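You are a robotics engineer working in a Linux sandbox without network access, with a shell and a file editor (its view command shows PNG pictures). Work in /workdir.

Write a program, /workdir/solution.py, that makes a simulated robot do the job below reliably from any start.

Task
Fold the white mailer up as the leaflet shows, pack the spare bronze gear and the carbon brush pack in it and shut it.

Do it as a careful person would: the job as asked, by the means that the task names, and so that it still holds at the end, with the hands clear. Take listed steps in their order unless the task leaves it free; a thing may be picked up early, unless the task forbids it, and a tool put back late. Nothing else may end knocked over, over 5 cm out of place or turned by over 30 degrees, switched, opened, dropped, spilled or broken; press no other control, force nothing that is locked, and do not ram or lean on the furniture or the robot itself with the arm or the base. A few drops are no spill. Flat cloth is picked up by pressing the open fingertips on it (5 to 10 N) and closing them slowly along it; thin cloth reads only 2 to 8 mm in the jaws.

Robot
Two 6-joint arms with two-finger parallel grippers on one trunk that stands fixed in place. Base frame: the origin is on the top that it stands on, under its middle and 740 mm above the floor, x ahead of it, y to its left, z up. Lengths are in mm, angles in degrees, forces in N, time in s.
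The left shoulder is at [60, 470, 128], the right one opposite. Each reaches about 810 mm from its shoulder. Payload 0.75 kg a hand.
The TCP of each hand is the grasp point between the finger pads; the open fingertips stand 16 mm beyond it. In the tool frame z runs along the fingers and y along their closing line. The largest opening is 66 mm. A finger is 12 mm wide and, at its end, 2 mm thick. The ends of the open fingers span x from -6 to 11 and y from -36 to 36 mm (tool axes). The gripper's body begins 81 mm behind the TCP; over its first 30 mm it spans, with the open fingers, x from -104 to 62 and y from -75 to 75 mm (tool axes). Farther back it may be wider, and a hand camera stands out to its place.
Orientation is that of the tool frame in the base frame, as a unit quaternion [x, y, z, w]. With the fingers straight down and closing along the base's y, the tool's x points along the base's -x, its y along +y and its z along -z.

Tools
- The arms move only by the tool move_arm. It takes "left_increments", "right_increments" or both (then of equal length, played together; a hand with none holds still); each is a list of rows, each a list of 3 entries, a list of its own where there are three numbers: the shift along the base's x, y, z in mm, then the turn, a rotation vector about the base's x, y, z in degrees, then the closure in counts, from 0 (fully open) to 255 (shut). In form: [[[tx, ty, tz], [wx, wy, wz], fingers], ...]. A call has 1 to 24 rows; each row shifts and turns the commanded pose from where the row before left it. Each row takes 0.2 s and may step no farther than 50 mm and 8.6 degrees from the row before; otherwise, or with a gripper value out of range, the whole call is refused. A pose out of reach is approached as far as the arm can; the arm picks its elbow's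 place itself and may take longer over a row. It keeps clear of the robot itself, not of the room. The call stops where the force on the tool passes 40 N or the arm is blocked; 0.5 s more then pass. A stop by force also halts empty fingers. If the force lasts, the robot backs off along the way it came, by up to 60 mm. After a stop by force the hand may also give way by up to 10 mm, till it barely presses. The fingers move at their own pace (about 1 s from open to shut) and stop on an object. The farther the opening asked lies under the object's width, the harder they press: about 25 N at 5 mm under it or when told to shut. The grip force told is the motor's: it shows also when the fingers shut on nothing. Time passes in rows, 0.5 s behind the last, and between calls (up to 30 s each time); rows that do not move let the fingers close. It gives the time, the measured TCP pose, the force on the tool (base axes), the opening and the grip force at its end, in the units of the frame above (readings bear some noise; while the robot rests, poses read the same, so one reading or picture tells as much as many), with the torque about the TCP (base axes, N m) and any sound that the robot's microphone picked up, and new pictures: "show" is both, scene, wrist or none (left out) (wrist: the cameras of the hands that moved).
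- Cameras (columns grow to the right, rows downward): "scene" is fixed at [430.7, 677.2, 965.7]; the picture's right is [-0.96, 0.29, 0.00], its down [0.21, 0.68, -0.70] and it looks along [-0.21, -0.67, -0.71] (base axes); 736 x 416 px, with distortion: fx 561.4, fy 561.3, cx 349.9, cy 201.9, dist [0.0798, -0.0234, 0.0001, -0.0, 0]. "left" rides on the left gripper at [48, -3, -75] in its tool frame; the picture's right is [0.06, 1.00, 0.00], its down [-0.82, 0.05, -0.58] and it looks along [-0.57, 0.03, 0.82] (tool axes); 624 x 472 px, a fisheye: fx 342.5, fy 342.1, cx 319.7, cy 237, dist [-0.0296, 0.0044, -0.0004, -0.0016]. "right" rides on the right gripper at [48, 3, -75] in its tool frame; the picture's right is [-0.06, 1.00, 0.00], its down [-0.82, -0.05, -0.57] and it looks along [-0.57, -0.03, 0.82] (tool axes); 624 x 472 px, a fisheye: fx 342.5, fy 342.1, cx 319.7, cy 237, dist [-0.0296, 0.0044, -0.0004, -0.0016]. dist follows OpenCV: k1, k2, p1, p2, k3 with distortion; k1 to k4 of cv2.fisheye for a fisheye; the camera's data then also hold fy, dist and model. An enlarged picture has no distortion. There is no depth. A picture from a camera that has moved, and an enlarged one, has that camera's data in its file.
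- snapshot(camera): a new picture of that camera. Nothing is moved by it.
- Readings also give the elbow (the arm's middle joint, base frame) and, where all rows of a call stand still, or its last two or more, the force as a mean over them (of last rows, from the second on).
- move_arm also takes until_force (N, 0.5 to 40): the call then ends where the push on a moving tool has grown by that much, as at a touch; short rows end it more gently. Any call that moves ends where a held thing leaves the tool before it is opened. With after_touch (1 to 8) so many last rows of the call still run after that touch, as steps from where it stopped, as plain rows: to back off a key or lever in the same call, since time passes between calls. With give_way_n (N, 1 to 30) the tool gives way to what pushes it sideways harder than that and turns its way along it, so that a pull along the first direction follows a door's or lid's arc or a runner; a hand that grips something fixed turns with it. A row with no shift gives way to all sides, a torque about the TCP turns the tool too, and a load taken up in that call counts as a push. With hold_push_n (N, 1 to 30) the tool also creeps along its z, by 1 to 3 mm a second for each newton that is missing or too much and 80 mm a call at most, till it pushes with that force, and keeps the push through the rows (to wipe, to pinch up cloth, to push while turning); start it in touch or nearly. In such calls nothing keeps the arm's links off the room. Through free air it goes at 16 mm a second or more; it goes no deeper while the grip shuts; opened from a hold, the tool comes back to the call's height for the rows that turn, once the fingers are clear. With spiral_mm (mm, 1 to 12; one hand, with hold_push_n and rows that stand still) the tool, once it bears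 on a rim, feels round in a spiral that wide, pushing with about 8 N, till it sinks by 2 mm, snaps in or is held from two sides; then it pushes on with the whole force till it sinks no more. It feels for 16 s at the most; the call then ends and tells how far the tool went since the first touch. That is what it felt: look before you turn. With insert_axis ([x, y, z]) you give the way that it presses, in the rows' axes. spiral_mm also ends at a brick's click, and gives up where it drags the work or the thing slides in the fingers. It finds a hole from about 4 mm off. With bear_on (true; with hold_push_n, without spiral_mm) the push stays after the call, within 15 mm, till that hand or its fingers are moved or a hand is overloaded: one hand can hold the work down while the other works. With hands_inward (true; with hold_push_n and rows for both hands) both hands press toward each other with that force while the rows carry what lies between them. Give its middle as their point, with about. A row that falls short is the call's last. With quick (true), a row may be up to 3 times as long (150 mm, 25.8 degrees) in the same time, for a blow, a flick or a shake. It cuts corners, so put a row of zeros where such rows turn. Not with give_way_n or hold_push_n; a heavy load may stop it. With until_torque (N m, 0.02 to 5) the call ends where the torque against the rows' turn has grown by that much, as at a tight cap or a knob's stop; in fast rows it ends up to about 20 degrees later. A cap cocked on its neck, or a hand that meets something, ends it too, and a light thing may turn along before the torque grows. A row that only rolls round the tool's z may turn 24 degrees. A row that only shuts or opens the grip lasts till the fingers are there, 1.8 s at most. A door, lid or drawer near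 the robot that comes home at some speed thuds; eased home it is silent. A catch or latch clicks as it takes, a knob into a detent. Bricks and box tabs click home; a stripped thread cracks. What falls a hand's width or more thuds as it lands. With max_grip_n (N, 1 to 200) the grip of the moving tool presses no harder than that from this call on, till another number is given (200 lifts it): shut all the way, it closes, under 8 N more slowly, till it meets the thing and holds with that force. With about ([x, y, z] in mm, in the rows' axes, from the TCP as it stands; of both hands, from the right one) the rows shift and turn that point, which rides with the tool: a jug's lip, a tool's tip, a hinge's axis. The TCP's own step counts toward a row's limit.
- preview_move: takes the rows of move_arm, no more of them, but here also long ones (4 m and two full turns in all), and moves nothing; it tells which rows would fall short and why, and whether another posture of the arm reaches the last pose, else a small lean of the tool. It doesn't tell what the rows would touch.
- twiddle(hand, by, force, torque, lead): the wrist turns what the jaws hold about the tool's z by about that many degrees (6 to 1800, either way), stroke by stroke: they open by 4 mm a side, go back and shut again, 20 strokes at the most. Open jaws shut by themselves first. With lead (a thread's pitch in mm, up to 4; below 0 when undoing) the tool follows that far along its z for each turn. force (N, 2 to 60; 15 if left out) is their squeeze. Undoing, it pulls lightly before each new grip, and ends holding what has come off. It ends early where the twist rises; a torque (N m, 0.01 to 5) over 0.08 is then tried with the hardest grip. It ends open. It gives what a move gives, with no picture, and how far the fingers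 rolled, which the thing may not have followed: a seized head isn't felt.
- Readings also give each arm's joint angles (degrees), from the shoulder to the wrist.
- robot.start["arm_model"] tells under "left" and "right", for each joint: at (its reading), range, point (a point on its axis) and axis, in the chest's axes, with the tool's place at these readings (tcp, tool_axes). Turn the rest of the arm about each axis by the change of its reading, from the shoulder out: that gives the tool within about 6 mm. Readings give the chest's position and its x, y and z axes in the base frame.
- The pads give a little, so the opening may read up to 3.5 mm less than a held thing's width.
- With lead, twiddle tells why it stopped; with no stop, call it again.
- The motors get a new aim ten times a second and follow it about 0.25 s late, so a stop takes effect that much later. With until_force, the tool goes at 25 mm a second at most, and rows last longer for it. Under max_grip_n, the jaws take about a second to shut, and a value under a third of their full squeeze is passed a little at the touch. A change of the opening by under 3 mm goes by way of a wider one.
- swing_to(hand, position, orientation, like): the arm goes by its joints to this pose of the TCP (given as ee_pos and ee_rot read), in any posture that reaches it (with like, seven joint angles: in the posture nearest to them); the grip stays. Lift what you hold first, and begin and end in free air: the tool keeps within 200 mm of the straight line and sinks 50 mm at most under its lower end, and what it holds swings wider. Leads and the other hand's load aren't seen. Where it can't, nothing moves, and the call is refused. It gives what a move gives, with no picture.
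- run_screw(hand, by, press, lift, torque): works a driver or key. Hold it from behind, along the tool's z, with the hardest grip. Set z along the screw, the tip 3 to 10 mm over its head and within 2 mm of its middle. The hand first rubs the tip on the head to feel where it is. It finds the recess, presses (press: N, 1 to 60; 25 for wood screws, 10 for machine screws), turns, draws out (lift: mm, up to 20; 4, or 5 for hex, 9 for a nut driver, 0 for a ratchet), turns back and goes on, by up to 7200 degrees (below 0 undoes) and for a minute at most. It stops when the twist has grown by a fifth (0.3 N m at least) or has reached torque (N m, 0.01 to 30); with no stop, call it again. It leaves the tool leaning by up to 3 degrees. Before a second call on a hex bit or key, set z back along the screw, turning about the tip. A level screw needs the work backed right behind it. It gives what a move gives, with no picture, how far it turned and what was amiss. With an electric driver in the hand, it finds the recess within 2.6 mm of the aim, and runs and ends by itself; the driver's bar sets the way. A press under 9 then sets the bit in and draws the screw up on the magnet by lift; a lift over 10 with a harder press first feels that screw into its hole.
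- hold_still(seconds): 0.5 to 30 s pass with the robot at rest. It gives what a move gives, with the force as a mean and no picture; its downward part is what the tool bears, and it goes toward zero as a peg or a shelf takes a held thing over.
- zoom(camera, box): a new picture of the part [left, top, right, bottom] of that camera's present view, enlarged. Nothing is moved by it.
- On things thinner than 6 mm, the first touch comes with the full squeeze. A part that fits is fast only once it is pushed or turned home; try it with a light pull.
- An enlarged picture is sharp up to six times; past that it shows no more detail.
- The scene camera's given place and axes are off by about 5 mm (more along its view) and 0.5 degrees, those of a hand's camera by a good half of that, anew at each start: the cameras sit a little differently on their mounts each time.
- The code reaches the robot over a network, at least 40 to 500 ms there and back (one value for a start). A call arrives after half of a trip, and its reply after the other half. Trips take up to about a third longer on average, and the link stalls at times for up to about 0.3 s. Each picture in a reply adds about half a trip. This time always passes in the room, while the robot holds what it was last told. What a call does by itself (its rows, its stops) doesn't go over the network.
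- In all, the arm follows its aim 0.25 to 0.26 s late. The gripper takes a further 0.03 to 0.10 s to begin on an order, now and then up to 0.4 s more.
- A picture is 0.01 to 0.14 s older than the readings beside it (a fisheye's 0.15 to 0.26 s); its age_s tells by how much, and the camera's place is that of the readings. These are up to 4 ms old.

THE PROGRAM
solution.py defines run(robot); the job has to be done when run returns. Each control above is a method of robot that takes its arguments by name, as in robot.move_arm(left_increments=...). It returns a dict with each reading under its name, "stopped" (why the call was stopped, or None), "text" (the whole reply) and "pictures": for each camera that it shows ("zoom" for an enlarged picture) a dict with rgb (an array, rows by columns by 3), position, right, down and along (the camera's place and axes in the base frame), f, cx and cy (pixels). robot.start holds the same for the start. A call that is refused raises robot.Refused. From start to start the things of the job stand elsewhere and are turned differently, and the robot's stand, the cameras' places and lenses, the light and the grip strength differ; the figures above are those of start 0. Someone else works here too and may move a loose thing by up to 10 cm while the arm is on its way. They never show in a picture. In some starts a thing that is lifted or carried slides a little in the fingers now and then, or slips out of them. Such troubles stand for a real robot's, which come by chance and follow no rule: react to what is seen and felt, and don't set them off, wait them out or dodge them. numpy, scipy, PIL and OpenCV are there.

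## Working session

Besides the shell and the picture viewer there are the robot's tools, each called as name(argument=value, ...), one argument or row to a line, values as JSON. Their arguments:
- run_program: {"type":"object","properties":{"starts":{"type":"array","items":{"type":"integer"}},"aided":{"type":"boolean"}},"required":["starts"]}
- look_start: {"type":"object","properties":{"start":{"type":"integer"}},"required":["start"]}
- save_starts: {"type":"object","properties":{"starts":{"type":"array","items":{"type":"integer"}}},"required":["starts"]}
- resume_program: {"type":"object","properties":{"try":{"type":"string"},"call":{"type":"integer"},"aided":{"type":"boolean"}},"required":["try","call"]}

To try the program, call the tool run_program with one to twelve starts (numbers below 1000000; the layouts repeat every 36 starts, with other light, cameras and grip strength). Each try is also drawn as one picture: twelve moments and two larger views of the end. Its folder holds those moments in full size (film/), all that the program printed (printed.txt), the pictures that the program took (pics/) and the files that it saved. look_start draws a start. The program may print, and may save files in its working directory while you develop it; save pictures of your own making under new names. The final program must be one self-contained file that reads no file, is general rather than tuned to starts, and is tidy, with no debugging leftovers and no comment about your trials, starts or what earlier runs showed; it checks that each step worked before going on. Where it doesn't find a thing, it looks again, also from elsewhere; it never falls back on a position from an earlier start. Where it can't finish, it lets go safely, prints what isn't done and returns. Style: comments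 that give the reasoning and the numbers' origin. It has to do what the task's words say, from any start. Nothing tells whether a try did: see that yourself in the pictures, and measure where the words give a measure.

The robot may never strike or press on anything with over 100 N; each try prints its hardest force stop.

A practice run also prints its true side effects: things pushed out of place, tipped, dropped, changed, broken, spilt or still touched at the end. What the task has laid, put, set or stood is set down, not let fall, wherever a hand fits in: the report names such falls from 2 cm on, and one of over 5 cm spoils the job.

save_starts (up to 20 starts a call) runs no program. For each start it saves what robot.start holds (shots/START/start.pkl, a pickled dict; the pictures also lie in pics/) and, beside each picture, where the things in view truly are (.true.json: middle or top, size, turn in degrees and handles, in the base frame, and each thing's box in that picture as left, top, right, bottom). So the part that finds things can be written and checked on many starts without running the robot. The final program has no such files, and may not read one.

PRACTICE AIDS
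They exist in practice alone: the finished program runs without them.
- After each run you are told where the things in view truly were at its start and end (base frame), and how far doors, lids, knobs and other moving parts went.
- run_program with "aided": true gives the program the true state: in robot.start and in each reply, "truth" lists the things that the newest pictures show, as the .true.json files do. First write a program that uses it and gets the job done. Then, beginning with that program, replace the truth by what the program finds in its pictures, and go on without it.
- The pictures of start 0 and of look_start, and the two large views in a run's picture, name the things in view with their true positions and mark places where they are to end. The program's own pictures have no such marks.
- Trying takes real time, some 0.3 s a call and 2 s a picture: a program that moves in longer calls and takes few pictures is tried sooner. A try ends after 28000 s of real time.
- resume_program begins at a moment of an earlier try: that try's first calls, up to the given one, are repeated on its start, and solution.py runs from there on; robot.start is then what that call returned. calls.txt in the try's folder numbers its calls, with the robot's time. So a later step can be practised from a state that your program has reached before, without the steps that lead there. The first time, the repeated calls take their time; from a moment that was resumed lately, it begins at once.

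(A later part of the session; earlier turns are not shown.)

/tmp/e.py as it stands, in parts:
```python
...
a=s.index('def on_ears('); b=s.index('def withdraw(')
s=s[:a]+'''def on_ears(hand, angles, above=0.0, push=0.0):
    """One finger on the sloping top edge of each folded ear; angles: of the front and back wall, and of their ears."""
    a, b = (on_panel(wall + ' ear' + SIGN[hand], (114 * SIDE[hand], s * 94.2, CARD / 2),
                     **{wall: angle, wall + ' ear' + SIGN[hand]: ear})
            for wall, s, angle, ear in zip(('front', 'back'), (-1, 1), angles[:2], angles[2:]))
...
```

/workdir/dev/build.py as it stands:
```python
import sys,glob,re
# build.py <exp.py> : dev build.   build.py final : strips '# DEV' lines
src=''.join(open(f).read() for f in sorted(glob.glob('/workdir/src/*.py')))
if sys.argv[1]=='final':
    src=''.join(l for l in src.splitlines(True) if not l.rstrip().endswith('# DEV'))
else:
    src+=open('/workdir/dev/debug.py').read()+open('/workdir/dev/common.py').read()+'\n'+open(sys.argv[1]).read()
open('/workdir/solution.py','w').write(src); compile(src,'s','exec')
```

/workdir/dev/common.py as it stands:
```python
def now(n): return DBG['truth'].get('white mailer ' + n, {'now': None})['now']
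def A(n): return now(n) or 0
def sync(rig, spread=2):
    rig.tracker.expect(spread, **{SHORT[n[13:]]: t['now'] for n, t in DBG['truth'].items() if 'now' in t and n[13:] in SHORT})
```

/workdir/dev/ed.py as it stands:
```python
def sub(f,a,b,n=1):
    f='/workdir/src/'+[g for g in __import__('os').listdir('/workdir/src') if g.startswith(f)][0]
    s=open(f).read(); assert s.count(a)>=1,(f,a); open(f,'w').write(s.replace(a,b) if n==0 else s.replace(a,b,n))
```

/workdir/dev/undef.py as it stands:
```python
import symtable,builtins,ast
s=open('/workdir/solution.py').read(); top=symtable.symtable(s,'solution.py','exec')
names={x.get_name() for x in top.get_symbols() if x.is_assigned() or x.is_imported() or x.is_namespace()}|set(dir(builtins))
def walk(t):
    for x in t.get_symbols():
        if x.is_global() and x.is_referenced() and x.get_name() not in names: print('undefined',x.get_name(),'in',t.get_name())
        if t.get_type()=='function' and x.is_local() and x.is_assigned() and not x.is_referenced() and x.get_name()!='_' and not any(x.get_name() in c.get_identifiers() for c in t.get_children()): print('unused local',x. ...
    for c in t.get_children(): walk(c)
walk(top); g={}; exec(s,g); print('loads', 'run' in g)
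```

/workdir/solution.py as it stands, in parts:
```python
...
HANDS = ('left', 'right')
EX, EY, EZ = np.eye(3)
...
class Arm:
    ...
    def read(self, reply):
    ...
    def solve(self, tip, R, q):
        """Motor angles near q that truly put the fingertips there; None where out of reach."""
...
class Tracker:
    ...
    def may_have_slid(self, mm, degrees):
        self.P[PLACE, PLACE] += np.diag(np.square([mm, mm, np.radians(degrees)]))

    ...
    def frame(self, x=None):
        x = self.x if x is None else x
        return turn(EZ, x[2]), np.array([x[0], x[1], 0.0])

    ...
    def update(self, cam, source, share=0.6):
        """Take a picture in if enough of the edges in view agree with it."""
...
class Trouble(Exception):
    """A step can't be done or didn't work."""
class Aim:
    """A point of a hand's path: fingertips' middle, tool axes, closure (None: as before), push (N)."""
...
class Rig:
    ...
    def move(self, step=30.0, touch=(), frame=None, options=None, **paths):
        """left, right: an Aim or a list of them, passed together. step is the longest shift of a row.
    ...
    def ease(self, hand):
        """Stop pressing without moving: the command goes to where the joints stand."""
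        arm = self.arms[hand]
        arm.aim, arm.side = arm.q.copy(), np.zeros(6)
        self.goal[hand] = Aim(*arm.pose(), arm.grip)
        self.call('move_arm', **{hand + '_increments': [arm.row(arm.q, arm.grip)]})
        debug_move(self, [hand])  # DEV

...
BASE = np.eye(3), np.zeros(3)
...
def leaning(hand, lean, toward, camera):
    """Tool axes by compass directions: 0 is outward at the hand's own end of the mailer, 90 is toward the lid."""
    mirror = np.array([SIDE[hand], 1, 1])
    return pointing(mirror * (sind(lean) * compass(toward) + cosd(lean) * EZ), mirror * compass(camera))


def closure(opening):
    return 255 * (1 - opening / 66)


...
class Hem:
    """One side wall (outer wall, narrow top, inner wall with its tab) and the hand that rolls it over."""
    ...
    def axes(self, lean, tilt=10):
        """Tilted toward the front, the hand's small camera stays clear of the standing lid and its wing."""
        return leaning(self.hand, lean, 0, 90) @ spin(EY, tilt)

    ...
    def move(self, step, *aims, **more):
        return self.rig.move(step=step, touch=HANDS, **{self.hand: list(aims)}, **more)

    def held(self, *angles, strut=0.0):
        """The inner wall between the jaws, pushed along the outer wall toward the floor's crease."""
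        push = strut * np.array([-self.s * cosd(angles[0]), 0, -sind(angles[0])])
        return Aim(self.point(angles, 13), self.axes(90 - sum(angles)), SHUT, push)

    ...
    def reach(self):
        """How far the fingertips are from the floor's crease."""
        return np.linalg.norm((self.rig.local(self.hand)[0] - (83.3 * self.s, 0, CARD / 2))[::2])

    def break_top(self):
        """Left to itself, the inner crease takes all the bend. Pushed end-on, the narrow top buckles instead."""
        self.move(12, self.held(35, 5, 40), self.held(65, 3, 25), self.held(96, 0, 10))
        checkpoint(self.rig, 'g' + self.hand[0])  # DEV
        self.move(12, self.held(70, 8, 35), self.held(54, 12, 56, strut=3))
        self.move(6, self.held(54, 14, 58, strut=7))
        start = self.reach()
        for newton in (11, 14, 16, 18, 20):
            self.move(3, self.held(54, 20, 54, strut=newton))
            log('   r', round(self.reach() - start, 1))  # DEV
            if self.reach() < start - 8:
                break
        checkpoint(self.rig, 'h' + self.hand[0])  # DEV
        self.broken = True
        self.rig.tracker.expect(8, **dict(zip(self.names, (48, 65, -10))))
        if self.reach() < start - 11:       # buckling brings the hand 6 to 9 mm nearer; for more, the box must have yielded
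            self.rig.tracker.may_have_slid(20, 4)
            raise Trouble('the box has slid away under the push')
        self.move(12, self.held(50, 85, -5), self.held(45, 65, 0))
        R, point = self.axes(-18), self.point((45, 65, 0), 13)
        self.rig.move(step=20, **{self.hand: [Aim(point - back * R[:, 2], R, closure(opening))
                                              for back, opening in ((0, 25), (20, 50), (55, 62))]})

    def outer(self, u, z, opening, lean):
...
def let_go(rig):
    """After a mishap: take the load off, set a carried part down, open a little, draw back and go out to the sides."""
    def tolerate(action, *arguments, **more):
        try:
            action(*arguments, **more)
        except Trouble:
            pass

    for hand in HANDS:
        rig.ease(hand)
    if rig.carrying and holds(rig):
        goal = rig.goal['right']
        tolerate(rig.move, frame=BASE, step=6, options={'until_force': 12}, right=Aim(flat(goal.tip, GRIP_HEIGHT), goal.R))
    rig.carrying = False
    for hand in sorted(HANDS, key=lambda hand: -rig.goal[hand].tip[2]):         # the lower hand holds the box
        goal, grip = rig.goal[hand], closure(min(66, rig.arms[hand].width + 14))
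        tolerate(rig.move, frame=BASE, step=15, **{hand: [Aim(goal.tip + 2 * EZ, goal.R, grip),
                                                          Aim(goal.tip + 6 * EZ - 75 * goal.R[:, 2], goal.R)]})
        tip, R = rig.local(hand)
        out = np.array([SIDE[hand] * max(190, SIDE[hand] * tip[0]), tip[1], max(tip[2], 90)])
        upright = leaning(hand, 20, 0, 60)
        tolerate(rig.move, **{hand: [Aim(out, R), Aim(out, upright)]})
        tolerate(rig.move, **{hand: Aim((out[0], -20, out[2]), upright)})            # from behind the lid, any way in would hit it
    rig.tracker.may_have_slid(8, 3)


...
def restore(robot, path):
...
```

```bash
cd /workdir; python3 - <<'E'
exec(open('/workdir/dev/ed.py').read())
sub('75', """        if self.reach() < start - 11:       # buckling brings the hand 6 to 9 mm nearer; for more, the box must have yielded
            self.rig.tracker.may_have_slid(20, 4)
            raise Trouble('the box has slid away under the push')
        self.move(12, self.held(50, 85, -5), self.held(45, 65, 0))
        R, point = self.axes(-18), self.point((45, 65, 0), 13)
        self.rig.move(step=20, **{self.hand: [Aim(point - back * R[:, 2], R, closure(opening))
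                                              for back, opening in ((0, 25), (20, 50), (55, 62))]})
""", """        # Buckling brings the hand some 8 mm nearer. More means that the box has slid, and as the outer wall
        # then sinks, by about three times the excess.
        excess = start - 8 - self.reach()
        if excess > 3:
            self.rig.tracker.x[:2] -= 3 * excess * self.s * self.rig.tracker.frame()[0][:2, 0]
            self.rig.tracker.may_have_slid(8, 3)
        else:
            self.move(12, self.held(50, 85, -5), self.held(45, 65, 0))
        R, point = self.axes(-18), self.point((45, 65, 0), 13)
        self.rig.move(step=20, **{self.hand: [Aim(point - back * R[:, 2], R, closure(opening))
                                              for back, opening in ((0, 25), (20, 50), (55, 62))]})
        if excess > 3:
            raise Trouble('the box has slid away under the push')
""")
sub('90', """            action(*arguments, **more)
        except Trouble:
            pass

    for hand in HANDS:
        rig.ease(hand)
""", """            action(*arguments, **more)
        except Trouble:
            return False
        return True

    def higher_first():                     # the lower hand holds the box
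        return sorted(HANDS, key=lambda hand: -rig.goal[hand].tip[2])

    for hand in higher_first():
        rig.ease(hand)
""")
sub('90', """    for hand in sorted(HANDS, key=lambda hand: -rig.goal[hand].tip[2]):         # the lower hand holds the box
        goal, grip = rig.goal[hand], closure(min(66, rig.arms[hand].width + 14))
        tolerate(rig.move, frame=BASE, step=15, **{hand: [Aim(goal.tip + 2 * EZ, goal.R, grip),
                                                          Aim(goal.tip + 6 * EZ - 75 * goal.R[:, 2], goal.R)]})
""", """    for hand in higher_first():
        goal, grip = rig.goal[hand], closure(min(66, rig.arms[hand].width + 14))
        for way in (-75 * goal.R[:, 2], -45 * goal.R[:, 2], 60 * EZ):           # the first that the arm can follow
            if tolerate(rig.move, frame=BASE, step=15, **{hand: [Aim(goal.tip + 2 * EZ, goal.R, grip), Aim(goal.tip + 6 * EZ + way, goal.R)]}):
                break
            rig.grip(hand, grip)
""")
E
cat > dev/eh.py <<'E'
def check():
    class R: start={}
    rig = restore(R, '/workdir/runs/101_start389/ck_gr.pkl')
    rig.play = lambda plan, ends, *a: rig.goal.update(ends) or [setattr(rig.arms[h],'aim',s[-1][0]) for h,s in plan.items()]
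    rig.grip = lambda *a, **k: print('grip', a)
    rig.ease = lambda h: print('ease', h)
    for hand in HANDS:
      for slide in (0, 10, 30, 45):
        hem = Hem(rig, hand); x0 = rig.tracker.x.copy(); keep = dict(rig.goal), {h: a.aim for h, a in rig.arms.items()}
        if hand == 'left': rig.move(left=Aim((150, -20, 95), leaning(hand, 25, 0, 45))); rig.move(left=Aim((150, -20, 95), hem.axes(0)))
        hem.move(12, hem.held(54, 20, 54))
        rig.tracker.x[:2] -= slide * hem.s * rig.tracker.frame()[0][:2, 0]
        Rr, point = hem.axes(-18), hem.point((45, 65, 0), 13)
        try:
            rig.move(step=20, **{hand: [Aim(point - back * Rr[:, 2], Rr, closure(opening)) for back, opening in ((0, 25), (20, 50), (55, 62))]}); r = 'ok'
            goal = rig.goal[hand]; res = []
            for way in (-75 * goal.R[:, 2], -45 * goal.R[:, 2], 60 * EZ):
                res.append(rig.arms[hand].solve(goal.tip + 6*EZ + way, goal.R, rig.arms[hand].aim) is not None)
            r += str(res)
        except Trouble as t: r = t
        print(hand, slide, rig.tracker.x[:2], r)
        rig.tracker.x = x0; rig.goal = keep[0]
        for h in HANDS: rig.arms[h].aim = keep[1][h]
    hem = Hem(rig, 'right'); rig.tracker.x[1] += 15; hem.move(12, hem.held(54, 20, 54))
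    let_go(rig); print({h: g.tip for h, g in rig.goal.items()})
check()
E
python3 dev/build.py dev/eh.py; cp solution.py /tmp/chk.py; cd /tmp && python3 chk.py; cd /workdir; python3 dev/build.py final; python3 dev/undef.py; diff solution.py bak/final_098.py
```

```text
left 0 [221.    4.8] ok[True, True, True]
left 10 [221.1  -5.2] ok[True, True, True]
left 30 [221.1 -25.2] ok[False, True, True]
left 45 [221.1 -40.2] ok[False, True, True]
right 0 [221.    4.8] ok[True, True, True]
right 10 [221.   14.8] ok[False, True, True]
right 30 [221.   34.8] ok[False, True, True]
right 45 [221.   49.8] ok[False, False, True]
ease right
ease left
grip ('right', 193.95454545454547)
grip ('right', 193.95454545454547)
grip ('right', 193.95454545454547)
{'left': array([240.7, 209.8,  90. ]), 'right': array([ 241.4, -170.2,   90. ])}
unused local sense in outline_samples
unused local edges in finger_rim
unused local t in finger_rim
unused local M in edges
unused local low in pressing
unused local x in find_blank
unused local y in find_blank
unused local x in find_table_edge
unused local y in find_table_edge
unused local u in calibrate
unused local v in calibrate
unused local z in calibrate
unused local lean in calibrate
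unused local toward in calibrate
unused local camera in calibrate
unused local M in mailer_points
unused local origin in mailer_points
unused local a in drag
unused local right in draw_in
unused local R in break_top
unused local point in break_top
unused local rear in fold_wings
unused local goal in shut_lid
unused local x in look_down
unused local y in look_down
loads True
1691,1698c1691
<         # Buckling brings the hand some 8 mm nearer. More means that the box has slid, and as the outer wall
<         # then sinks, by about three times the excess.
<         excess = start - 8 - self.reach()
<         if excess > 3:
<             self.rig.tracker.x[:2] -= 3 * excess * self.s * self.rig.tracker.frame()[0][:2, 0]
<             self.rig.tracker.may_have_slid(8, 3)
<         else:
<             self.move(12, self.held(50, 85, -5), self.held(45, 65, 0))
---
>         self.move(12, self.held(50, 85, -5), self.held(45, 65, 0))
1702,1703d1694
<         if excess > 3:
<             raise Trouble('the box has slid away under the push')
1934,1935c1925
<             return False
<         return True
---
>             pass
1937,1940c1927
<     def higher_first():                     # the lower hand holds the box
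<         return sorted(HANDS, key=lambda hand: -rig.goal[hand].tip[2])
< 
<     for hand in higher_first():
---
>     for hand in HANDS:
1946c1933
<     for hand in higher_first():
---
>     for hand in sorted(HANDS, key=lambda hand: -rig.goal[hand].tip[2]):         # the lower hand holds the box
1948,1951c1935,1936
<         for way in (-75 * goal.R[:, 2], -45 * goal.R[:, 2], 60 * EZ):           # the first that the arm can follow
<             if tolerate(rig.move, frame=BASE, step=15, **{hand: [Aim(goal.tip + 2 * EZ, goal.R, grip), Aim(goal.tip + 6 * EZ + way, goal.R)]}):
<                 break
<             rig.grip(hand, grip)
---
>         tolerate(rig.move, frame=BASE, step=15, **{hand: [Aim(goal.tip + 2 * EZ, goal.R, grip),
>                                                           Aim(goal.tip + 6 * EZ - 75 * goal.R[:, 2], goal.R)]})
```

```bash
cd /workdir; python3 - <<'E'
exec(open('/workdir/dev/ed.py').read())
sub('75', """        if excess > 3:
            self.rig.tracker.x""", """        slid = excess > 3
        if slid:
            self.rig.tracker.x""")
sub('75', """        if excess > 3:
            raise""", """        if slid:
            raise""")
E
python3 dev/build.py final; python3 dev/undef.py | grep -v "unused local"; grep -c "DEV" solution.py; cp solution.py bak/final_102.py; cp -r src bak/src_102; ls runs | grep -c "start4\(0[4-9]\|1[0-5]\)$"
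```

```text
loads True
0
0
```

run_program(
  starts=[404,405,406,407,408,409,410,411,412,413,414,415],
)

```text
start 404: the program ran to its end; ended at 682 s after 375 calls; force stops 0; side effects: none; picture: runs/102_start404/film.png
truly, at the start (base frame, mm): white mailer middle [148.0, -18.0, 2.0], turned 98.0 degrees; spare bronze gear middle [59.0, -282.0, 8.0], turned -42.0 degrees; white mailer inside top [145.0, -19.0, 3.0], turned 98.0 degrees; carbon brush pack middle [236.0, -333.0, 9.0], turned 26.0 degrees; white mailer left inner wall middle [173.0, -193.0, 2.0], turned to -0.0 degrees (shut 90.0, open 0.0); white mailer left wall top middle [168.0, -162.0, 2.0], turned to -0.0 degrees (shut 90.0, open 0.0); white mailer left front ear middle [238.0, -108.0, 2.0], turned to -0.0 degrees (shut 90.0, open 0.0); white mailer left outer wall middle [164.0, -130.0, 2.0], turned to -0.0 degrees (shut 90.0, open 0.0); white mailer left back ear middle [87.0, -129.0, 2.0], turned to 0.0 degrees (shut 90.0, open 0.0)
truly, at the end (base frame, mm): white mailer right wall top middle [232.0, 86.0, 59.0], turned to 95.1 degrees (shut 90.0, open 0.0); white mailer left wall top middle [215.0, -74.0, 59.0], turned to 95.0 degrees (shut 90.0, open 0.0); white mailer right front ear middle [262.0, 82.0, 31.0], turned to 89.4 degrees (shut 90.0, open 0.0); white mailer left front ear middle [245.0, -77.0, 31.0], turned to 89.4 degrees (shut 90.0, open 0.0); white mailer right outer wall middle [232.0, 89.0, 31.0], turned to 89.5 degrees (shut 90.0, open 0.0); white mailer right lid wing middle [230.0, 77.0, 36.0], turned to 92.9 degrees (shut 90.0, open 0.0); white mailer right inner wall middle [232.0, 82.0, 31.0], turned to 84.1 degrees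 (shut 90.0, open 0.0); white mailer left outer wall middle [215.0, -77.0, 31.0], turned to 89.6 degrees (shut 90.0, open 0.0); white mailer left inner wall middle [216.0, -71.0, 31.0], turned to 85.4 degrees (shut 90.0, open 0.0); white mailer left lid wing middle [215.0, -61.0, 37.0], turned to 103.2 degrees (shut 90.0, open 0.0); white mailer lid middle [223.0, 6.0, 57.0], turned to 91.5 degrees (shut 90.0, open 0.0); white mailer front wall middle [275.0, 1.0, 30.0], turned to 85.0 degrees (shut 90.0, open 0.0); white mailer tuck flap middle [270.0, 1.0, 29.0], turned to 87.9 degrees (shut 90.0, open 0.0); white mailer back wall middle [176.0, 11.0, 31.0], turned to 91.3 degrees (shut 90.0, open 0.0)
truly, parts that move: white mailer left inner wall turns from 90 (shut) to 0 (open) degrees: -0 at the start, -41.9 to 107.9 on the way, 85.4 at the end; white mailer left wall top turns from 90 (shut) to 0 (open) degrees: -0 at the start, -0.2 to 125.7 on the way, 95 at the end; white mailer left front ear turns from 90 (shut) to 0 (open) degrees: -0 at the start, -21.1 to 172 on the way, 89.4 at the end; white mailer left outer wall turns from 90 (shut) to 0 (open) degrees: -0 at the start, -0.1 to 90.4 on the way, 89.6 at the end; white mailer left back ear turns from 90 (shut) to 0 (open) degrees: 0 at the start, -14.1 to 167.2 on the way, 89.4 at the end; white mailer right inner wall turns from 90 (shut) to 0 (open) degrees: -0 at the start, -37.6 to 106.2 on the way, 84.1 at the end; white mailer right wall top turns from 90 (shut) to 0 (open) degrees: -0 at the start, -0.4 to 121 on the way, 95.1 at the end; white mailer right front ear turns from 90 (shut) to 0 (open) degrees: -0 at the start, -21.1 to 172 on the way, 89.4 at the end
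The mailer is folded, packed and shut.

start 405: the program ran to its end; ended at 692 s after 387 calls; force stops 0; side effects: none; picture: runs/102_start405/film.png
truly, at the start (base frame, mm): white mailer middle [265.0, 104.0, 2.0], turned 69.0 degrees; spare bronze gear middle [68.0, -198.0, 8.0], turned 114.0 degrees; white mailer inside top [261.0, 105.0, 3.0], turned 69.0 degrees; carbon brush pack middle [339.0, -214.0, 9.0], turned 145.0 degrees; white mailer front wall middle [338.0, 76.0, 2.0], turned to 0.0 degrees (shut 90.0, open 0.0); white mailer right front ear middle [373.0, 171.0, 2.0], turned to -0.0 degrees (shut 90.0, open 0.0); white mailer right outer wall middle [305.0, 209.0, 2.0], turned to -0.0 degrees (shut 90.0, open 0.0); white mailer left front ear middle [301.0, -18.0, 2.0], turned to -0.0 degrees (shut 90.0, open 0.0); white mailer right wall top middle [316.0, 239.0, 2.0], turned to -0.0 degrees (shut 90.0, open 0.0); white mailer back wall middle [192.0, 132.0, 2.0], turned to -0.0 degrees (shut 90.0, open 0.0); white mailer left inner wall middle [203.0, -61.0, 2.0], turned to -0.0 degrees (shut 90.0, open 0.0); white mailer right back ear middle [229.0, 226.0, 2.0], turned to 0.0 degrees (shut 90.0, open 0.0); white mailer left outer wall middle [225.0, -1.0, 2.0], turned to -0.0 degrees (shut 90.0, open 0.0); white mailer right inner wall middle [328.0, 269.0, 2.0], turned to -0.0 degrees (shut 90.0, open 0.0); white mailer left wall top middle [214.0, -32.0, 2.0], turned to -0.0 degrees (shut 90.0, open 0.0); white mailer left back ear middle [158.0, 36.0, 2.0], turned to 0.0 degrees (shut 90.0, open 0.0)
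truly, at the end (base frame, mm): white mailer right wall top middle [222.0, 83.0, 59.0], turned to 94.9 degrees (shut 90.0, open 0.0); white mailer left wall top middle [206.0, -77.0, 59.0], turned to 95.1 degrees (shut 90.0, open 0.0); white mailer right front ear middle [252.0, 79.0, 31.0], turned to 89.4 degrees (shut 90.0, open 0.0); white mailer left front ear middle [236.0, -80.0, 31.0], turned to 89.4 degrees (shut 90.0, open 0.0); white mailer right outer wall middle [223.0, 86.0, 31.0], turned to 89.5 degrees (shut 90.0, open 0.0); white mailer right lid wing middle [220.0, 73.0, 36.0], turned to 92.8 degrees (shut 90.0, open 0.0); white mailer right inner wall middle [222.0, 79.0, 31.0], turned to 84.3 degrees (shut 90.0, open 0.0); white mailer left outer wall middle [206.0, -80.0, 31.0], turned to 89.6 degrees (shut 90.0, open 0.0); white mailer left inner wall middle [207.0, -74.0, 31.0], turned to 85.3 degrees (shut 90.0, open 0.0); white mailer left lid wing middle [206.0, -64.0, 37.0], turned to 102.9 degrees (shut 90.0, open 0.0); white mailer lid middle [214.0, 3.0, 57.0], turned to 91.5 degrees (shut 90.0, open 0.0); white mailer front wall middle [265.0, -2.0, 30.0], turned to 85.1 degrees (shut 90.0, open 0.0); white mailer tuck flap middle [261.0, -2.0, 29.0], turned to 87.9 degrees (shut 90.0, open 0.0); white mailer back wall middle [166.0, 7.0, 31.0], turned to 91.3 degrees (shut 90.0, open 0.0)
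truly, parts that move: white mailer front wall turns from 90 (shut) to 0 (open) degrees: 0 at the start, 0 to 145.1 on the way, 85.1 at the end; white mailer right front ear turns from 90 (shut) to 0 (open) degrees: -0 at the start, -20.7 to 172 on the way, 89.4 at the end; white mailer right outer wall turns from 90 (shut) to 0 (open) degrees: -0 at the start, -0.3 to 90.5 on the way, 89.5 at the end; white mailer left front ear turns from 90 (shut) to 0 (open) degrees: -0 at the start, -20.7 to 172 on the way, 89.4 at the end; white mailer right wall top turns from 90 (shut) to 0 (open) degrees: -0 at the start, -0.4 to 114.4 on the way, 94.9 at the end; white mailer back wall turns from 90 (shut) to 0 (open) degrees: -0 at the start, -0 to 145.9 on the way, 91.3 at the end; white mailer left inner wall turns from 90 (shut) to 0 (open) degrees: -0 at the start, -40.3 to 104 on the way, 85.3 at the end; white mailer right back ear turns from 90 (shut) to 0 (open) degrees: 0 at the start, -17.1 to 161.4 on the way, 89.4 at the end
The mailer is folded, packed and shut.

start 406: the program ran to its end; ended at 713 s after 388 calls; force stops 0; side effects: none; picture: runs/102_start406/film.png
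truly, at the start (base frame, mm): white mailer middle [224.0, 83.0, 2.0], turned 127.0 degrees; spare bronze gear middle [228.0, -277.0, 8.0], turned -133.0 degrees; white mailer inside top [220.0, 81.0, 3.0], turned 127.0 degrees; carbon brush pack middle [33.0, -241.0, 9.0], turned 81.0 degrees; white mailer left front ear middle [346.0, 49.0, 2.0], turned to -0.0 degrees (shut 90.0, open 0.0); white mailer front wall middle [285.0, 130.0, 2.0], turned to 0.0 degrees (shut 90.0, open 0.0); white mailer left outer wall middle [291.0, -6.0, 2.0], turned to -0.0 degrees (shut 90.0, open 0.0); white mailer left wall top middle [311.0, -32.0, 2.0], turned to -0.0 degrees (shut 90.0, open 0.0); white mailer left inner wall middle [330.0, -57.0, 2.0], turned to -0.0 degrees (shut 90.0, open 0.0); white mailer left back ear middle [224.0, -44.0, 2.0], turned to 0.0 degrees (shut 90.0, open 0.0); white mailer right front ear middle [223.0, 210.0, 2.0], turned to -0.0 degrees (shut 90.0, open 0.0); white mailer back wall middle [161.0, 36.0, 2.0], turned to -0.0 degrees (shut 90.0, open 0.0); white mailer right outer wall middle [156.0, 173.0, 2.0], turned to -0.0 degrees (shut 90.0, open 0.0); white mailer right wall top middle [136.0, 199.0, 2.0], turned to -0.0 degrees (shut 90.0, open 0.0); white mailer right back ear middle [101.0, 118.0, 2.0], turned to 0.0 degrees (shut 90.0, open 0.0); white mailer left lid wing middle [157.0, -84.0, 2.0], turned to 0.0 degrees (shut 90.0, open 0.0)
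truly, at the end (base frame, mm): white mailer right wall top middle [232.0, 88.0, 59.0], turned to 95.1 degrees (shut 90.0, open 0.0); white mailer left wall top middle [225.0, -73.0, 59.0], turned to 95.0 degrees (shut 90.0, open 0.0); white mailer right front ear middle [262.0, 86.0, 31.0], turned to 89.4 degrees (shut 90.0, open 0.0); white mailer left front ear middle [255.0, -74.0, 31.0], turned to 89.4 degrees (shut 90.0, open 0.0); white mailer right outer wall middle [232.0, 91.0, 31.0], turned to 89.5 degrees (shut 90.0, open 0.0); white mailer right lid wing middle [230.0, 78.0, 36.0], turned to 94.1 degrees (shut 90.0, open 0.0); white mailer right inner wall middle [232.0, 84.0, 31.0], turned to 84.2 degrees (shut 90.0, open 0.0); white mailer left outer wall middle [225.0, -76.0, 31.0], turned to 89.6 degrees (shut 90.0, open 0.0); white mailer left inner wall middle [225.0, -69.0, 31.0], turned to 85.3 degrees (shut 90.0, open 0.0); white mailer left lid wing middle [224.0, -60.0, 37.0], turned to 103.2 degrees (shut 90.0, open 0.0); white mailer lid middle [228.0, 8.0, 57.0], turned to 91.5 degrees (shut 90.0, open 0.0); white mailer front wall middle [280.0, 5.0, 30.0], turned to 85.0 degrees (shut 90.0, open 0.0); white mailer tuck flap middle [275.0, 6.0, 29.0], turned to 87.9 degrees (shut 90.0, open 0.0); white mailer back wall middle [180.0, 10.0, 31.0], turned to 91.3 degrees (shut 90.0, open 0.0)
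truly, parts that move: white mailer left front ear turns from 90 (shut) to 0 (open) degrees: -0 at the start, -24.6 to 172 on the way, 89.4 at the end; white mailer front wall turns from 90 (shut) to 0 (open) degrees: 0 at the start, 0 to 146.7 on the way, 85 at the end; white mailer left outer wall turns from 90 (shut) to 0 (open) degrees: -0 at the start, -0.1 to 90.4 on the way, 89.6 at the end; white mailer left wall top turns from 90 (shut) to 0 (open) degrees: -0 at the start, -0.1 to 121.4 on the way, 95 at the end; white mailer left inner wall turns from 90 (shut) to 0 (open) degrees: -0 at the start, -43.1 to 108.2 on the way, 85.3 at the end; white mailer left back ear turns from 90 (shut) to 0 (open) degrees: 0 at the start, -17.2 to 169.2 on the way, 89.4 at the end; white mailer right front ear turns from 90 (shut) to 0 (open) degrees: -0 at the start, -24.6 to 172 on the way, 89.4 at the end; white mailer back wall turns from 90 (shut) to 0 (open) degrees: -0 at the start, -0 to 145.9 on the way, 91.3 at the end
The mailer is folded, packed and shut.

start 407: the program ran to its end; ended at 825 s after 438 calls; force stops 0; side effects: none; picture: runs/102_start407/film.png
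truly, at the start (base frame, mm): white mailer middle [214.0, 117.0, 2.0], turned 123.0 degrees; spare bronze gear middle [170.0, -243.0, 8.0], turned -128.0 degrees; white mailer inside top [210.0, 115.0, 3.0], turned 123.0 degrees; white mailer left front ear middle [333.0, 74.0, 2.0], turned to -0.0 degrees (shut 90.0, open 0.0); white mailer front wall middle [278.0, 159.0, 2.0], turned to 0.0 degrees (shut 90.0, open 0.0); white mailer left outer wall middle [275.0, 23.0, 2.0], turned to -0.0 degrees (shut 90.0, open 0.0); white mailer left wall top middle [293.0, -4.0, 2.0], turned to -0.0 degrees (shut 90.0, open 0.0); white mailer left inner wall middle [310.0, -31.0, 2.0], turned to -0.0 degrees (shut 90.0, open 0.0); white mailer left back ear middle [205.0, -10.0, 2.0], turned to 0.0 degrees (shut 90.0, open 0.0); white mailer right front ear middle [222.0, 243.0, 2.0], turned to -0.0 degrees (shut 90.0, open 0.0); white mailer back wall middle [148.0, 74.0, 2.0], turned to -0.0 degrees (shut 90.0, open 0.0); white mailer right outer wall middle [152.0, 211.0, 2.0], turned to -0.0 degrees (shut 90.0, open 0.0); white mailer right wall top middle [134.0, 238.0, 2.0], turned to -0.0 degrees (shut 90.0, open 0.0); white mailer right back ear middle [94.0, 160.0, 2.0], turned to 0.0 degrees (shut 90.0, open 0.0); white mailer left lid wing middle [135.0, -45.0, 2.0], turned to 0.0 degrees (shut 90.0, open 0.0); white mailer lid middle [84.0, 32.0, 2.0], turned to -0.0 degrees (shut 90.0, open 0.0)
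truly, at the end (base frame, mm): white mailer right wall top middle [232.0, 84.0, 59.0], turned to 95.4 degrees (shut 90.0, open 0.0); white mailer left wall top middle [223.0, -76.0, 59.0], turned to 95.1 degrees (shut 90.0, open 0.0); white mailer right front ear middle [262.0, 83.0, 31.0], turned to 89.4 degrees (shut 90.0, open 0.0); white mailer left front ear middle [253.0, -77.0, 31.0], turned to 89.4 degrees (shut 90.0, open 0.0); white mailer right outer wall middle [233.0, 88.0, 31.0], turned to 89.5 degrees (shut 90.0, open 0.0); white mailer right lid wing middle [231.0, 75.0, 36.0], turned to 93.8 degrees (shut 90.0, open 0.0); white mailer right inner wall middle [232.0, 81.0, 31.0], turned to 83.8 degrees (shut 90.0, open 0.0); white mailer left outer wall middle [223.0, -79.0, 31.0], turned to 89.6 degrees (shut 90.0, open 0.0); white mailer left inner wall middle [223.0, -72.0, 31.0], turned to 85.2 degrees (shut 90.0, open 0.0); white mailer left lid wing middle [222.0, -63.0, 37.0], turned to 103.2 degrees (shut 90.0, open 0.0); white mailer lid middle [227.0, 4.0, 57.0], turned to 91.5 degrees (shut 90.0, open 0.0); white mailer front wall middle [279.0, 1.0, 30.0], turned to 85.2 degrees (shut 90.0, open 0.0); white mailer tuck flap middle [274.0, 2.0, 29.0], turned to 87.9 degrees (shut 90.0, open 0.0); white mailer back wall middle [179.0, 7.0, 31.0], turned to 91.3 degrees (shut 90.0, open 0.0)
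truly, parts that move: white mailer left front ear turns from 90 (shut) to 0 (open) degrees: -0 at the start, -22.1 to 172 on the way, 89.4 at the end; white mailer front wall turns from 90 (shut) to 0 (open) degrees: 0 at the start, 0 to 145.9 on the way, 85.2 at the end; white mailer left outer wall turns from 90 (shut) to 0 (open) degrees: -0 at the start, -0.1 to 90.5 on the way, 89.6 at the end; white mailer left wall top turns from 90 (shut) to 0 (open) degrees: -0 at the start, -0.2 to 122 on the way, 95.1 at the end; white mailer left inner wall turns from 90 (shut) to 0 (open) degrees: -0 at the start, -41.2 to 95 on the way, 85.2 at the end; white mailer left back ear turns from 90 (shut) to 0 (open) degrees: 0 at the start, -17.7 to 169.5 on the way, 89.4 at the end; white mailer right front ear turns from 90 (shut) to 0 (open) degrees: -0 at the start, -22.1 to 172 on the way, 89.4 at the end; white mailer back wall turns from 90 (shut) to 0 (open) degrees: -0 at the start, -0 to 146.2 on the way, 91.3 at the end
the left side wall: the box has slid away under the push
the gear: stopped in row 2 (right hand): the held thing left the tool; the commanded pose is now the measured one
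The mailer is folded, packed and shut.

start 408: the program ran to its end; ended at 718 s after 388 calls; force stops 0; side effects: none; picture: runs/102_start408/film.png
truly, at the start (base frame, mm): white mailer middle [189.0, 21.0, 2.0], turned 116.0 degrees; spare bronze gear middle [177.0, -223.0, 8.0], turned -77.0 degrees; white mailer inside top [186.0, 19.0, 3.0], turned 116.0 degrees; carbon brush pack middle [80.0, -225.0, 9.0], turned 59.0 degrees; white mailer left inner wall middle [265.0, -138.0, 2.0], turned to -0.0 degrees (shut 90.0, open 0.0); white mailer left wall top middle [252.0, -110.0, 2.0], turned to -0.0 degrees (shut 90.0, open 0.0); white mailer left outer wall middle [238.0, -81.0, 2.0], turned to -0.0 degrees (shut 90.0, open 0.0); white mailer left back ear middle [164.0, -104.0, 2.0], turned to 0.0 degrees (shut 90.0, open 0.0); white mailer right front ear middle [215.0, 145.0, 2.0], turned to -0.0 degrees (shut 90.0, open 0.0); white mailer left front ear middle [302.0, -38.0, 2.0], turned to -0.0 degrees (shut 90.0, open 0.0); white mailer left lid wing middle [90.0, -130.0, 2.0], turned to 0.0 degrees (shut 90.0, open 0.0)
truly, at the end (base frame, mm): white mailer right wall top middle [233.0, 82.0, 59.0], turned to 94.8 degrees (shut 90.0, open 0.0); white mailer left wall top middle [228.0, -78.0, 59.0], turned to 94.8 degrees (shut 90.0, open 0.0); white mailer left front ear middle [258.0, -79.0, 31.0], turned to 89.4 degrees (shut 90.0, open 0.0); white mailer right front ear middle [263.0, 82.0, 31.0], turned to 89.4 degrees (shut 90.0, open 0.0); white mailer right outer wall middle [233.0, 86.0, 31.0], turned to 89.5 degrees (shut 90.0, open 0.0); white mailer left outer wall middle [228.0, -81.0, 31.0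], turned to 89.6 degrees (shut 90.0, open 0.0); white mailer right lid wing middle [231.0, 73.0, 36.0], turned to 94.2 degrees (shut 90.0, open 0.0); white mailer right inner wall middle [233.0, 79.0, 31.0], turned to 84.4 degrees (shut 90.0, open 0.0); white mailer left inner wall middle [228.0, -75.0, 31.0], turned to 85.4 degrees (shut 90.0, open 0.0); white mailer left lid wing middle [227.0, -65.0, 37.0], turned to 102.9 degrees (shut 90.0, open 0.0); white mailer lid middle [230.0, 2.0, 57.0], turned to 91.5 degrees (shut 90.0, open 0.0); white mailer front wall middle [282.0, 1.0, 30.0], turned to 84.8 degrees (shut 90.0, open 0.0); white mailer tuck flap middle [277.0, 1.0, 29.0], turned to 87.9 degrees (shut 90.0, open 0.0); white mailer back wall middle [182.0, 4.0, 31.0], turned to 91.3 degrees (shut 90.0, open 0.0)
truly, parts that move: white mailer left inner wall turns from 90 (shut) to 0 (open) degrees: -0 at the start, -43.9 to 99.2 on the way, 85.4 at the end; white mailer left wall top turns from 90 (shut) to 0 (open) degrees: -0 at the start, -0.2 to 123.2 on the way, 94.8 at the end; white mailer left outer wall turns from 90 (shut) to 0 (open) degrees: -0 at the start, -0.1 to 90.4 on the way, 89.6 at the end; white mailer left back ear turns from 90 (shut) to 0 (open) degrees: 0 at the start, -15.1 to 171 on the way, 89.4 at the end; white mailer right front ear turns from 90 (shut) to 0 (open) degrees: -0 at the start, -22 to 172 on the way, 89.4 at the end; white mailer left front ear turns from 90 (shut) to 0 (open) degrees: -0 at the start, -22 to 170.3 on the way, 89.4 at the end; white mailer left lid wing turns from 90 (shut) to 0 (open) degrees: 0 at the start, -41.9 to 172 on the way, 102.9 at the end; white mailer right inner wall turns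 from 90 (shut) to 0 (open) degrees: -0 at the start, -32.7 to 107.8 on the way, 84.4 at the end
The mailer is folded, packed and shut.

start 409: the program ran to its end; ended at 678 s after 378 calls; force stops 0; side effects: none; picture: runs/102_start409/film.png
truly, at the start (base frame, mm): white mailer middle [237.0, 1.0, 2.0], turned 68.0 degrees; spare bronze gear middle [192.0, -319.0, 8.0], turned 16.0 degrees; white mailer inside top [234.0, 3.0, 3.0], turned 68.0 degrees; carbon brush pack middle [15.0, -268.0, 9.0], turned 66.0 degrees; white mailer left inner wall middle [170.0, -162.0, 2.0], turned to -0.0 degrees (shut 90.0, open 0.0); white mailer left front ear middle [270.0, -122.0, 2.0], turned to -0.0 degrees (shut 90.0, open 0.0); white mailer right inner wall middle [305.0, 164.0, 2.0], turned to -0.0 degrees (shut 90.0, open 0.0); white mailer left wall top middle [182.0, -133.0, 2.0], turned to -0.0 degrees (shut 90.0, open 0.0); white mailer right wall top middle [293.0, 135.0, 2.0], turned to -0.0 degrees (shut 90.0, open 0.0); white mailer left outer wall middle [195.0, -103.0, 2.0], turned to -0.0 degrees (shut 90.0, open 0.0); white mailer right outer wall middle [280.0, 105.0, 2.0], turned to -0.0 degrees (shut 90.0, open 0.0)
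truly, at the end (base frame, mm): white mailer right wall top middle [234.0, 87.0, 59.0], turned to 94.7 degrees (shut 90.0, open 0.0); white mailer left wall top middle [224.0, -73.0, 59.0], turned to 94.9 degrees (shut 90.0, open 0.0); white mailer right front ear middle [264.0, 85.0, 31.0], turned to 89.4 degrees (shut 90.0, open 0.0); white mailer left front ear middle [255.0, -75.0, 31.0], turned to 89.4 degrees (shut 90.0, open 0.0); white mailer right outer wall middle [234.0, 90.0, 31.0], turned to 89.5 degrees (shut 90.0, open 0.0); white mailer right lid wing middle [232.0, 77.0, 36.0], turned to 93.6 degrees (shut 90.0, open 0.0); white mailer right inner wall middle [234.0, 83.0, 31.0], turned to 84.5 degrees (shut 90.0, open 0.0); white mailer left outer wall middle [224.0, -77.0, 31.0], turned to 89.6 degrees (shut 90.0, open 0.0); white mailer left inner wall middle [225.0, -70.0, 31.0], turned to 85.5 degrees (shut 90.0, open 0.0); white mailer left lid wing middle [224.0, -60.0, 37.0], turned to 102.9 degrees (shut 90.0, open 0.0); white mailer lid middle [229.0, 7.0, 57.0], turned to 91.5 degrees (shut 90.0, open 0.0); white mailer front wall middle [281.0, 4.0, 30.0], turned to 84.9 degrees (shut 90.0, open 0.0); white mailer tuck flap middle [276.0, 4.0, 29.0], turned to 87.9 degrees (shut 90.0, open 0.0); white mailer back wall middle [181.0, 10.0, 31.0], turned to 91.3 degrees (shut 90.0, open 0.0)
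truly, parts that move: white mailer left inner wall turns from 90 (shut) to 0 (open) degrees: -0 at the start, -36.8 to 108.5 on the way, 85.5 at the end; white mailer left front ear turns from 90 (shut) to 0 (open) degrees: -0 at the start, -20.1 to 172 on the way, 89.4 at the end; white mailer right inner wall turns from 90 (shut) to 0 (open) degrees: -0 at the start, -27.3 to 110.9 on the way, 84.5 at the end; white mailer left wall top turns from 90 (shut) to 0 (open) degrees: -0 at the start, -0.2 to 120.9 on the way, 94.9 at the end; white mailer right wall top turns from 90 (shut) to 0 (open) degrees: -0 at the start, -0.4 to 102.5 on the way, 94.7 at the end; white mailer left outer wall turns from 90 (shut) to 0 (open) degrees: -0 at the start, -1 to 90.4 on the way, 89.6 at the end; white mailer right outer wall turns from 90 (shut) to 0 (open) degrees: -0 at the start, -0.6 to 90.5 on the way, 89.5 at the end; white mailer right back ear turns from 90 (shut) to 0 (open) degrees: 0 at the start, -14.9 to 161.5 on the way, 89.4 at the end
The mailer is folded, packed and shut.

start 410: the program ran to its end; ended at 744 s after 362 calls; force stops 0; side effects: none; picture: runs/102_start410/film.png
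truly, at the start (base frame, mm): white mailer middle [162.0, 7.0, 2.0], turned 62.0 degrees; spare bronze gear middle [83.0, -320.0, 8.0], turned -109.0 degrees; white mailer inside top [158.0, 9.0, 3.0], turned 62.0 degrees; carbon brush pack middle [230.0, -427.0, 9.0], turned -132.0 degrees; white mailer right inner wall middle [244.0, 163.0, 2.0], turned to -0.0 degrees (shut 90.0, open 0.0); white mailer right wall top middle [229.0, 135.0, 2.0], turned to -0.0 degrees (shut 90.0, open 0.0); white mailer left front ear middle [182.0, -118.0, 2.0], turned to -0.0 degrees (shut 90.0, open 0.0); white mailer left inner wall middle [80.0, -149.0, 2.0], turned to -0.0 degrees (shut 90.0, open 0.0)
truly, at the end (base frame, mm): white mailer right wall top middle [225.0, 90.0, 59.0], turned to 95.4 degrees (shut 90.0, open 0.0); white mailer left wall top middle [220.0, -70.0, 59.0], turned to 95.0 degrees (shut 90.0, open 0.0); white mailer right front ear middle [255.0, 89.0, 31.0], turned to 89.4 degrees (shut 90.0, open 0.0); white mailer left front ear middle [250.0, -71.0, 31.0], turned to 89.4 degrees (shut 90.0, open 0.0); white mailer right outer wall middle [225.0, 93.0, 31.0], turned to 89.5 degrees (shut 90.0, open 0.0); white mailer right inner wall middle [225.0, 86.0, 31.0], turned to 83.9 degrees (shut 90.0, open 0.0); white mailer right lid wing middle [223.0, 78.0, 37.0], turned to 101.4 degrees (shut 90.0, open 0.0); white mailer left outer wall middle [220.0, -74.0, 31.0], turned to 89.5 degrees (shut 90.0, open 0.0); white mailer left inner wall middle [220.0, -67.0, 31.0], turned to 84.6 degrees (shut 90.0, open 0.0); white mailer left lid wing middle [219.0, -57.0, 37.0], turned to 103.2 degrees (shut 90.0, open 0.0); white mailer lid middle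 [222.0, 10.0, 57.0], turned to 91.5 degrees (shut 90.0, open 0.0); white mailer front wall middle [274.0, 8.0, 30.0], turned to 85.1 degrees (shut 90.0, open 0.0); white mailer tuck flap middle [269.0, 8.0, 29.0], turned to 87.9 degrees (shut 90.0, open 0.0); white mailer back wall middle [174.0, 11.0, 31.0], turned to 91.3 degrees (shut 90.0, open 0.0)
truly, parts that move: white mailer right inner wall turns from 90 (shut) to 0 (open) degrees: -0 at the start, -44.5 to 109.9 on the way, 83.9 at the end; white mailer right wall top turns from 90 (shut) to 0 (open) degrees: -0 at the start, -0.4 to 121.5 on the way, 95.4 at the end; white mailer left front ear turns from 90 (shut) to 0 (open) degrees: -0 at the start, -22.9 to 172 on the way, 89.4 at the end; white mailer left inner wall turns from 90 (shut) to 0 (open) degrees: -0 at the start, -39.5 to 108 on the way, 84.6 at the end; white mailer right back ear turns from 90 (shut) to 0 (open) degrees: 0 at the start, -13.9 to 166.9 on the way, 89.4 at the end; white mailer right outer wall turns from 90 (shut) to 0 (open) degrees: -0 at the start, -1.4 to 90.4 on the way, 89.5 at the end; white mailer right lid wing turns from 90 (shut) to 0 (open) degrees: 0 at the start, 0 to 172 on the way, 101.4 at the end; white mailer left wall top turns from 90 (shut) to 0 (open) degrees: -0 at the start, -0.2 to 122.9 on the way, 95 at the end
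The mailer is folded, packed and shut.

start 411: the program ran to its end; ended at 677 s after 423 calls; force stops 0; side effects: none; picture: runs/102_start411/film.png
truly, at the start (base frame, mm): white mailer middle [223.0, 96.0, 2.0], turned 64.0 degrees; spare bronze gear middle [172.0, -201.0, 8.0], turned 98.0 degrees; white mailer inside top [219.0, 97.0, 3.0], turned 64.0 degrees; carbon brush pack middle [18.0, -252.0, 9.0], turned 0.0 degrees; white mailer front wall middle [292.0, 61.0, 2.0], turned to 0.0 degrees (shut 90.0, open 0.0); white mailer right front ear middle [336.0, 153.0, 2.0], turned to -0.0 degrees (shut 90.0, open 0.0); white mailer left front ear middle [247.0, -29.0, 2.0], turned to -0.0 degrees (shut 90.0, open 0.0); white mailer right outer wall middle [272.0, 197.0, 2.0], turned to -0.0 degrees (shut 90.0, open 0.0); white mailer right wall top middle [287.0, 226.0, 2.0], turned to -0.0 degrees (shut 90.0, open 0.0); white mailer left outer wall middle [173.0, -5.0, 2.0], turned to -0.0 degrees (shut 90.0, open 0.0); white mailer right inner wall middle [300.0, 254.0, 2.0], turned to -0.0 degrees (shut 90.0, open 0.0); white mailer back wall middle [153.0, 130.0, 2.0], turned to -0.0 degrees (shut 90.0, open 0.0); white mailer left wall top middle [159.0, -34.0, 2.0], turned to -0.0 degrees (shut 90.0, open 0.0); white mailer right back ear middle [199.0, 220.0, 2.0], turned to 0.0 degrees (shut 90.0, open 0.0); white mailer left inner wall middle [145.0, -63.0, 2.0], turned to -0.0 degrees (shut 90.0, open 0.0); white mailer left back ear middle [109.0, 39.0, 2.0], turned to 0.0 degrees (shut 90.0, open 0.0)
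truly, at the end (base frame, mm): white mailer middle [223.0, 8.0, 2.0], turned 90.0 degrees; spare bronze gear middle [228.0, 33.0, 11.0], turned 27.0 degrees; white mailer inside top [219.0, 8.0, 3.0], turned 90.0 degrees; carbon brush pack middle [133.0, -399.0, 9.0], turned 51.0 degrees; white mailer left lid wing middle [167.0, -85.0, 107.0], turned to -1.7 degrees (shut 90.0, open 0.0); white mailer right lid wing middle [167.0, 101.0, 107.0], turned to 0.2 degrees (shut 90.0, open 0.0); white mailer right wall top middle [222.0, 89.0, 59.0], turned to 95.2 degrees (shut 90.0, open 0.0); white mailer left wall top middle [223.0, -72.0, 59.0], turned to 95.2 degrees (shut 90.0, open 0.0); white mailer right outer wall middle [222.0, 92.0, 31.0], turned to 89.5 degrees (shut 90.0, open 0.0); white mailer left outer wall middle [223.0, -75.0, 31.0], turned to 89.5 degrees (shut 90.0, open 0.0); white mailer right inner wall middle [222.0, 85.0, 31.0], turned to 84.1 degrees (shut 90.0, open 0.0); white mailer left inner wall middle [223.0, -68.0, 31.0], turned to 84.1 degrees (shut 90.0, open 0.0); white mailer left back ear middle [194.0, -72.0, 30.0], turned to 89.4 degrees (shut 90.0, open 0.0); white mailer right back ear middle [193.0, 88.0, 30.0], turned to 89.4 degrees (shut 90.0, open 0.0); white mailer tuck flap middle [159.0, 8.0, 179.0], turned to -8.7 degrees (shut 90.0, open 0.0); white mailer lid middle [167.0, 8.0, 107.0], turned to 0.0 degrees (shut 90.0, open 0.0)
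truly, parts that move: white mailer front wall turns from 90 (shut) to 0 (open) degrees: 0 at the start, 0 to 145.5 on the way, 85.5 at the end; white mailer right front ear turns from 90 (shut) to 0 (open) degrees: -0 at the start, -21.9 to 172 on the way, 89.4 at the end; white mailer left front ear turns from 90 (shut) to 0 (open) degrees: -0 at the start, -21.9 to 172 on the way, 89.4 at the end; white mailer right outer wall turns from 90 (shut) to 0 (open) degrees: -0 at the start, -1.5 to 90.4 on the way, 89.5 at the end; white mailer right wall top turns from 90 (shut) to 0 (open) degrees: -0 at the start, -0.4 to 124.6 on the way, 95.2 at the end; white mailer left outer wall turns from 90 (shut) to 0 (open) degrees: -0 at the start, -0.1 to 90.5 on the way, 89.5 at the end; white mailer right inner wall turns from 90 (shut) to 0 (open) degrees: -0 at the start, -44.7 to 110.9 on the way, 84.1 at the end; white mailer back wall turns from 90 (shut) to 0 (open) degrees: -0 at the start, -0 to 145.5 on the way, 86.4 at the end
the brush pack: the brush pack lies where the hand cannot take it
the brush pack: the brush pack lies where the hand cannot take it
the brush pack: the brush pack lies where the hand cannot take it
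Stopped: the brush pack has not worked. Not done: pack the gear and the brush pack; shut the lid

start 412: the program ran to its end; ended at 855 s after 418 calls; force stops 0; side effects: none; picture: runs/102_start412/film.png
truly, at the start (base frame, mm): white mailer middle [189.0, 172.0, 2.0], turned 128.0 degrees; spare bronze gear middle [22.0, -104.0, 8.0], turned -8.0 degrees; white mailer inside top [186.0, 170.0, 3.0], turned 128.0 degrees; carbon brush pack middle [236.0, -234.0, 9.0], turned -130.0 degrees; white mailer left inner wall middle [297.0, 33.0, 2.0], turned to -0.0 degrees (shut 90.0, open 0.0); white mailer left wall top middle [278.0, 58.0, 2.0], turned to -0.0 degrees (shut 90.0, open 0.0); white mailer left front ear middle [312.0, 139.0, 2.0], turned to -0.0 degrees (shut 90.0, open 0.0); white mailer front wall middle [251.0, 220.0, 2.0], turned to 0.0 degrees (shut 90.0, open 0.0); white mailer left outer wall middle [258.0, 83.0, 2.0], turned to -0.0 degrees (shut 90.0, open 0.0); white mailer left back ear middle [191.0, 45.0, 2.0], turned to 0.0 degrees (shut 90.0, open 0.0); white mailer right front ear middle [188.0, 299.0, 2.0], turned to -0.0 degrees (shut 90.0, open 0.0); white mailer left lid wing middle [124.0, 4.0, 2.0], turned to 0.0 degrees (shut 90.0, open 0.0); white mailer right outer wall middle [120.0, 261.0, 2.0], turned to -0.0 degrees (shut 90.0, open 0.0); white mailer back wall middle [127.0, 124.0, 2.0], turned to -0.0 degrees (shut 90.0, open 0.0); white mailer right wall top middle [101.0, 287.0, 2.0], turned to -0.0 degrees (shut 90.0, open 0.0); white mailer lid middle [67.0, 78.0, 2.0], turned to -0.0 degrees (shut 90.0, open 0.0)
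truly, at the end (base frame, mm): white mailer right wall top middle [234.0, 80.0, 59.0], turned to 94.9 degrees (shut 90.0, open 0.0); white mailer left wall top middle [222.0, -80.0, 59.0], turned to 94.5 degrees (shut 90.0, open 0.0); white mailer left front ear middle [252.0, -83.0, 31.0], turned to 89.4 degrees (shut 90.0, open 0.0); white mailer right front ear middle [264.0, 77.0, 31.0], turned to 89.4 degrees (shut 90.0, open 0.0); white mailer right outer wall middle [235.0, 83.0, 31.0], turned to 89.5 degrees (shut 90.0, open 0.0); white mailer left outer wall middle [222.0, -84.0, 31.0], turned to 89.5 degrees (shut 90.0, open 0.0); white mailer right lid wing middle [232.0, 70.0, 36.0], turned to 95.2 degrees (shut 90.0, open 0.0); white mailer right inner wall middle [234.0, 76.0, 31.0], turned to 84.4 degrees (shut 90.0, open 0.0); white mailer left inner wall middle [223.0, -77.0, 31.0], turned to 84.8 degrees (shut 90.0, open 0.0); white mailer left lid wing middle [222.0, -67.0, 37.0], turned to 103.2 degrees (shut 90.0, open 0.0); white mailer lid middle [228.0, 0.0, 57.0], turned to 91.5 degrees (shut 90.0, open 0.0); white mailer front wall middle [280.0, -4.0, 30.0], turned to 85.2 degrees (shut 90.0, open 0.0); white mailer tuck flap middle [275.0, -4.0, 29.0], turned to 87.9 degrees (shut 90.0, open 0.0); white mailer back wall middle [180.0, 3.0, 31.0], turned to 91.3 degrees (shut 90.0, open 0.0)
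truly, parts that move: white mailer left inner wall turns from 90 (shut) to 0 (open) degrees: -0 at the start, -14 to 110.6 on the way, 84.8 at the end; white mailer left wall top turns from 90 (shut) to 0 (open) degrees: -0 at the start, -0.3 to 102.6 on the way, 94.5 at the end; white mailer left front ear turns from 90 (shut) to 0 (open) degrees: -0 at the start, -21.1 to 172 on the way, 89.4 at the end; white mailer front wall turns from 90 (shut) to 0 (open) degrees: 0 at the start, -0.1 to 145.1 on the way, 85.2 at the end; white mailer left outer wall turns from 90 (shut) to 0 (open) degrees: -0 at the start, -0.1 to 90.4 on the way, 89.5 at the end; white mailer left back ear turns from 90 (shut) to 0 (open) degrees: 0 at the start, -15.5 to 168.2 on the way, 89.4 at the end; white mailer right front ear turns from 90 (shut) to 0 (open) degrees: -0 at the start, -23.8 to 172 on the way, 89.4 at the end; white mailer left lid wing turns from 90 (shut) to 0 (open) degrees: 0 at the start, -40.9 to 172 on the way, 103.2 at the end
the right side wall: the box has slid away under the push
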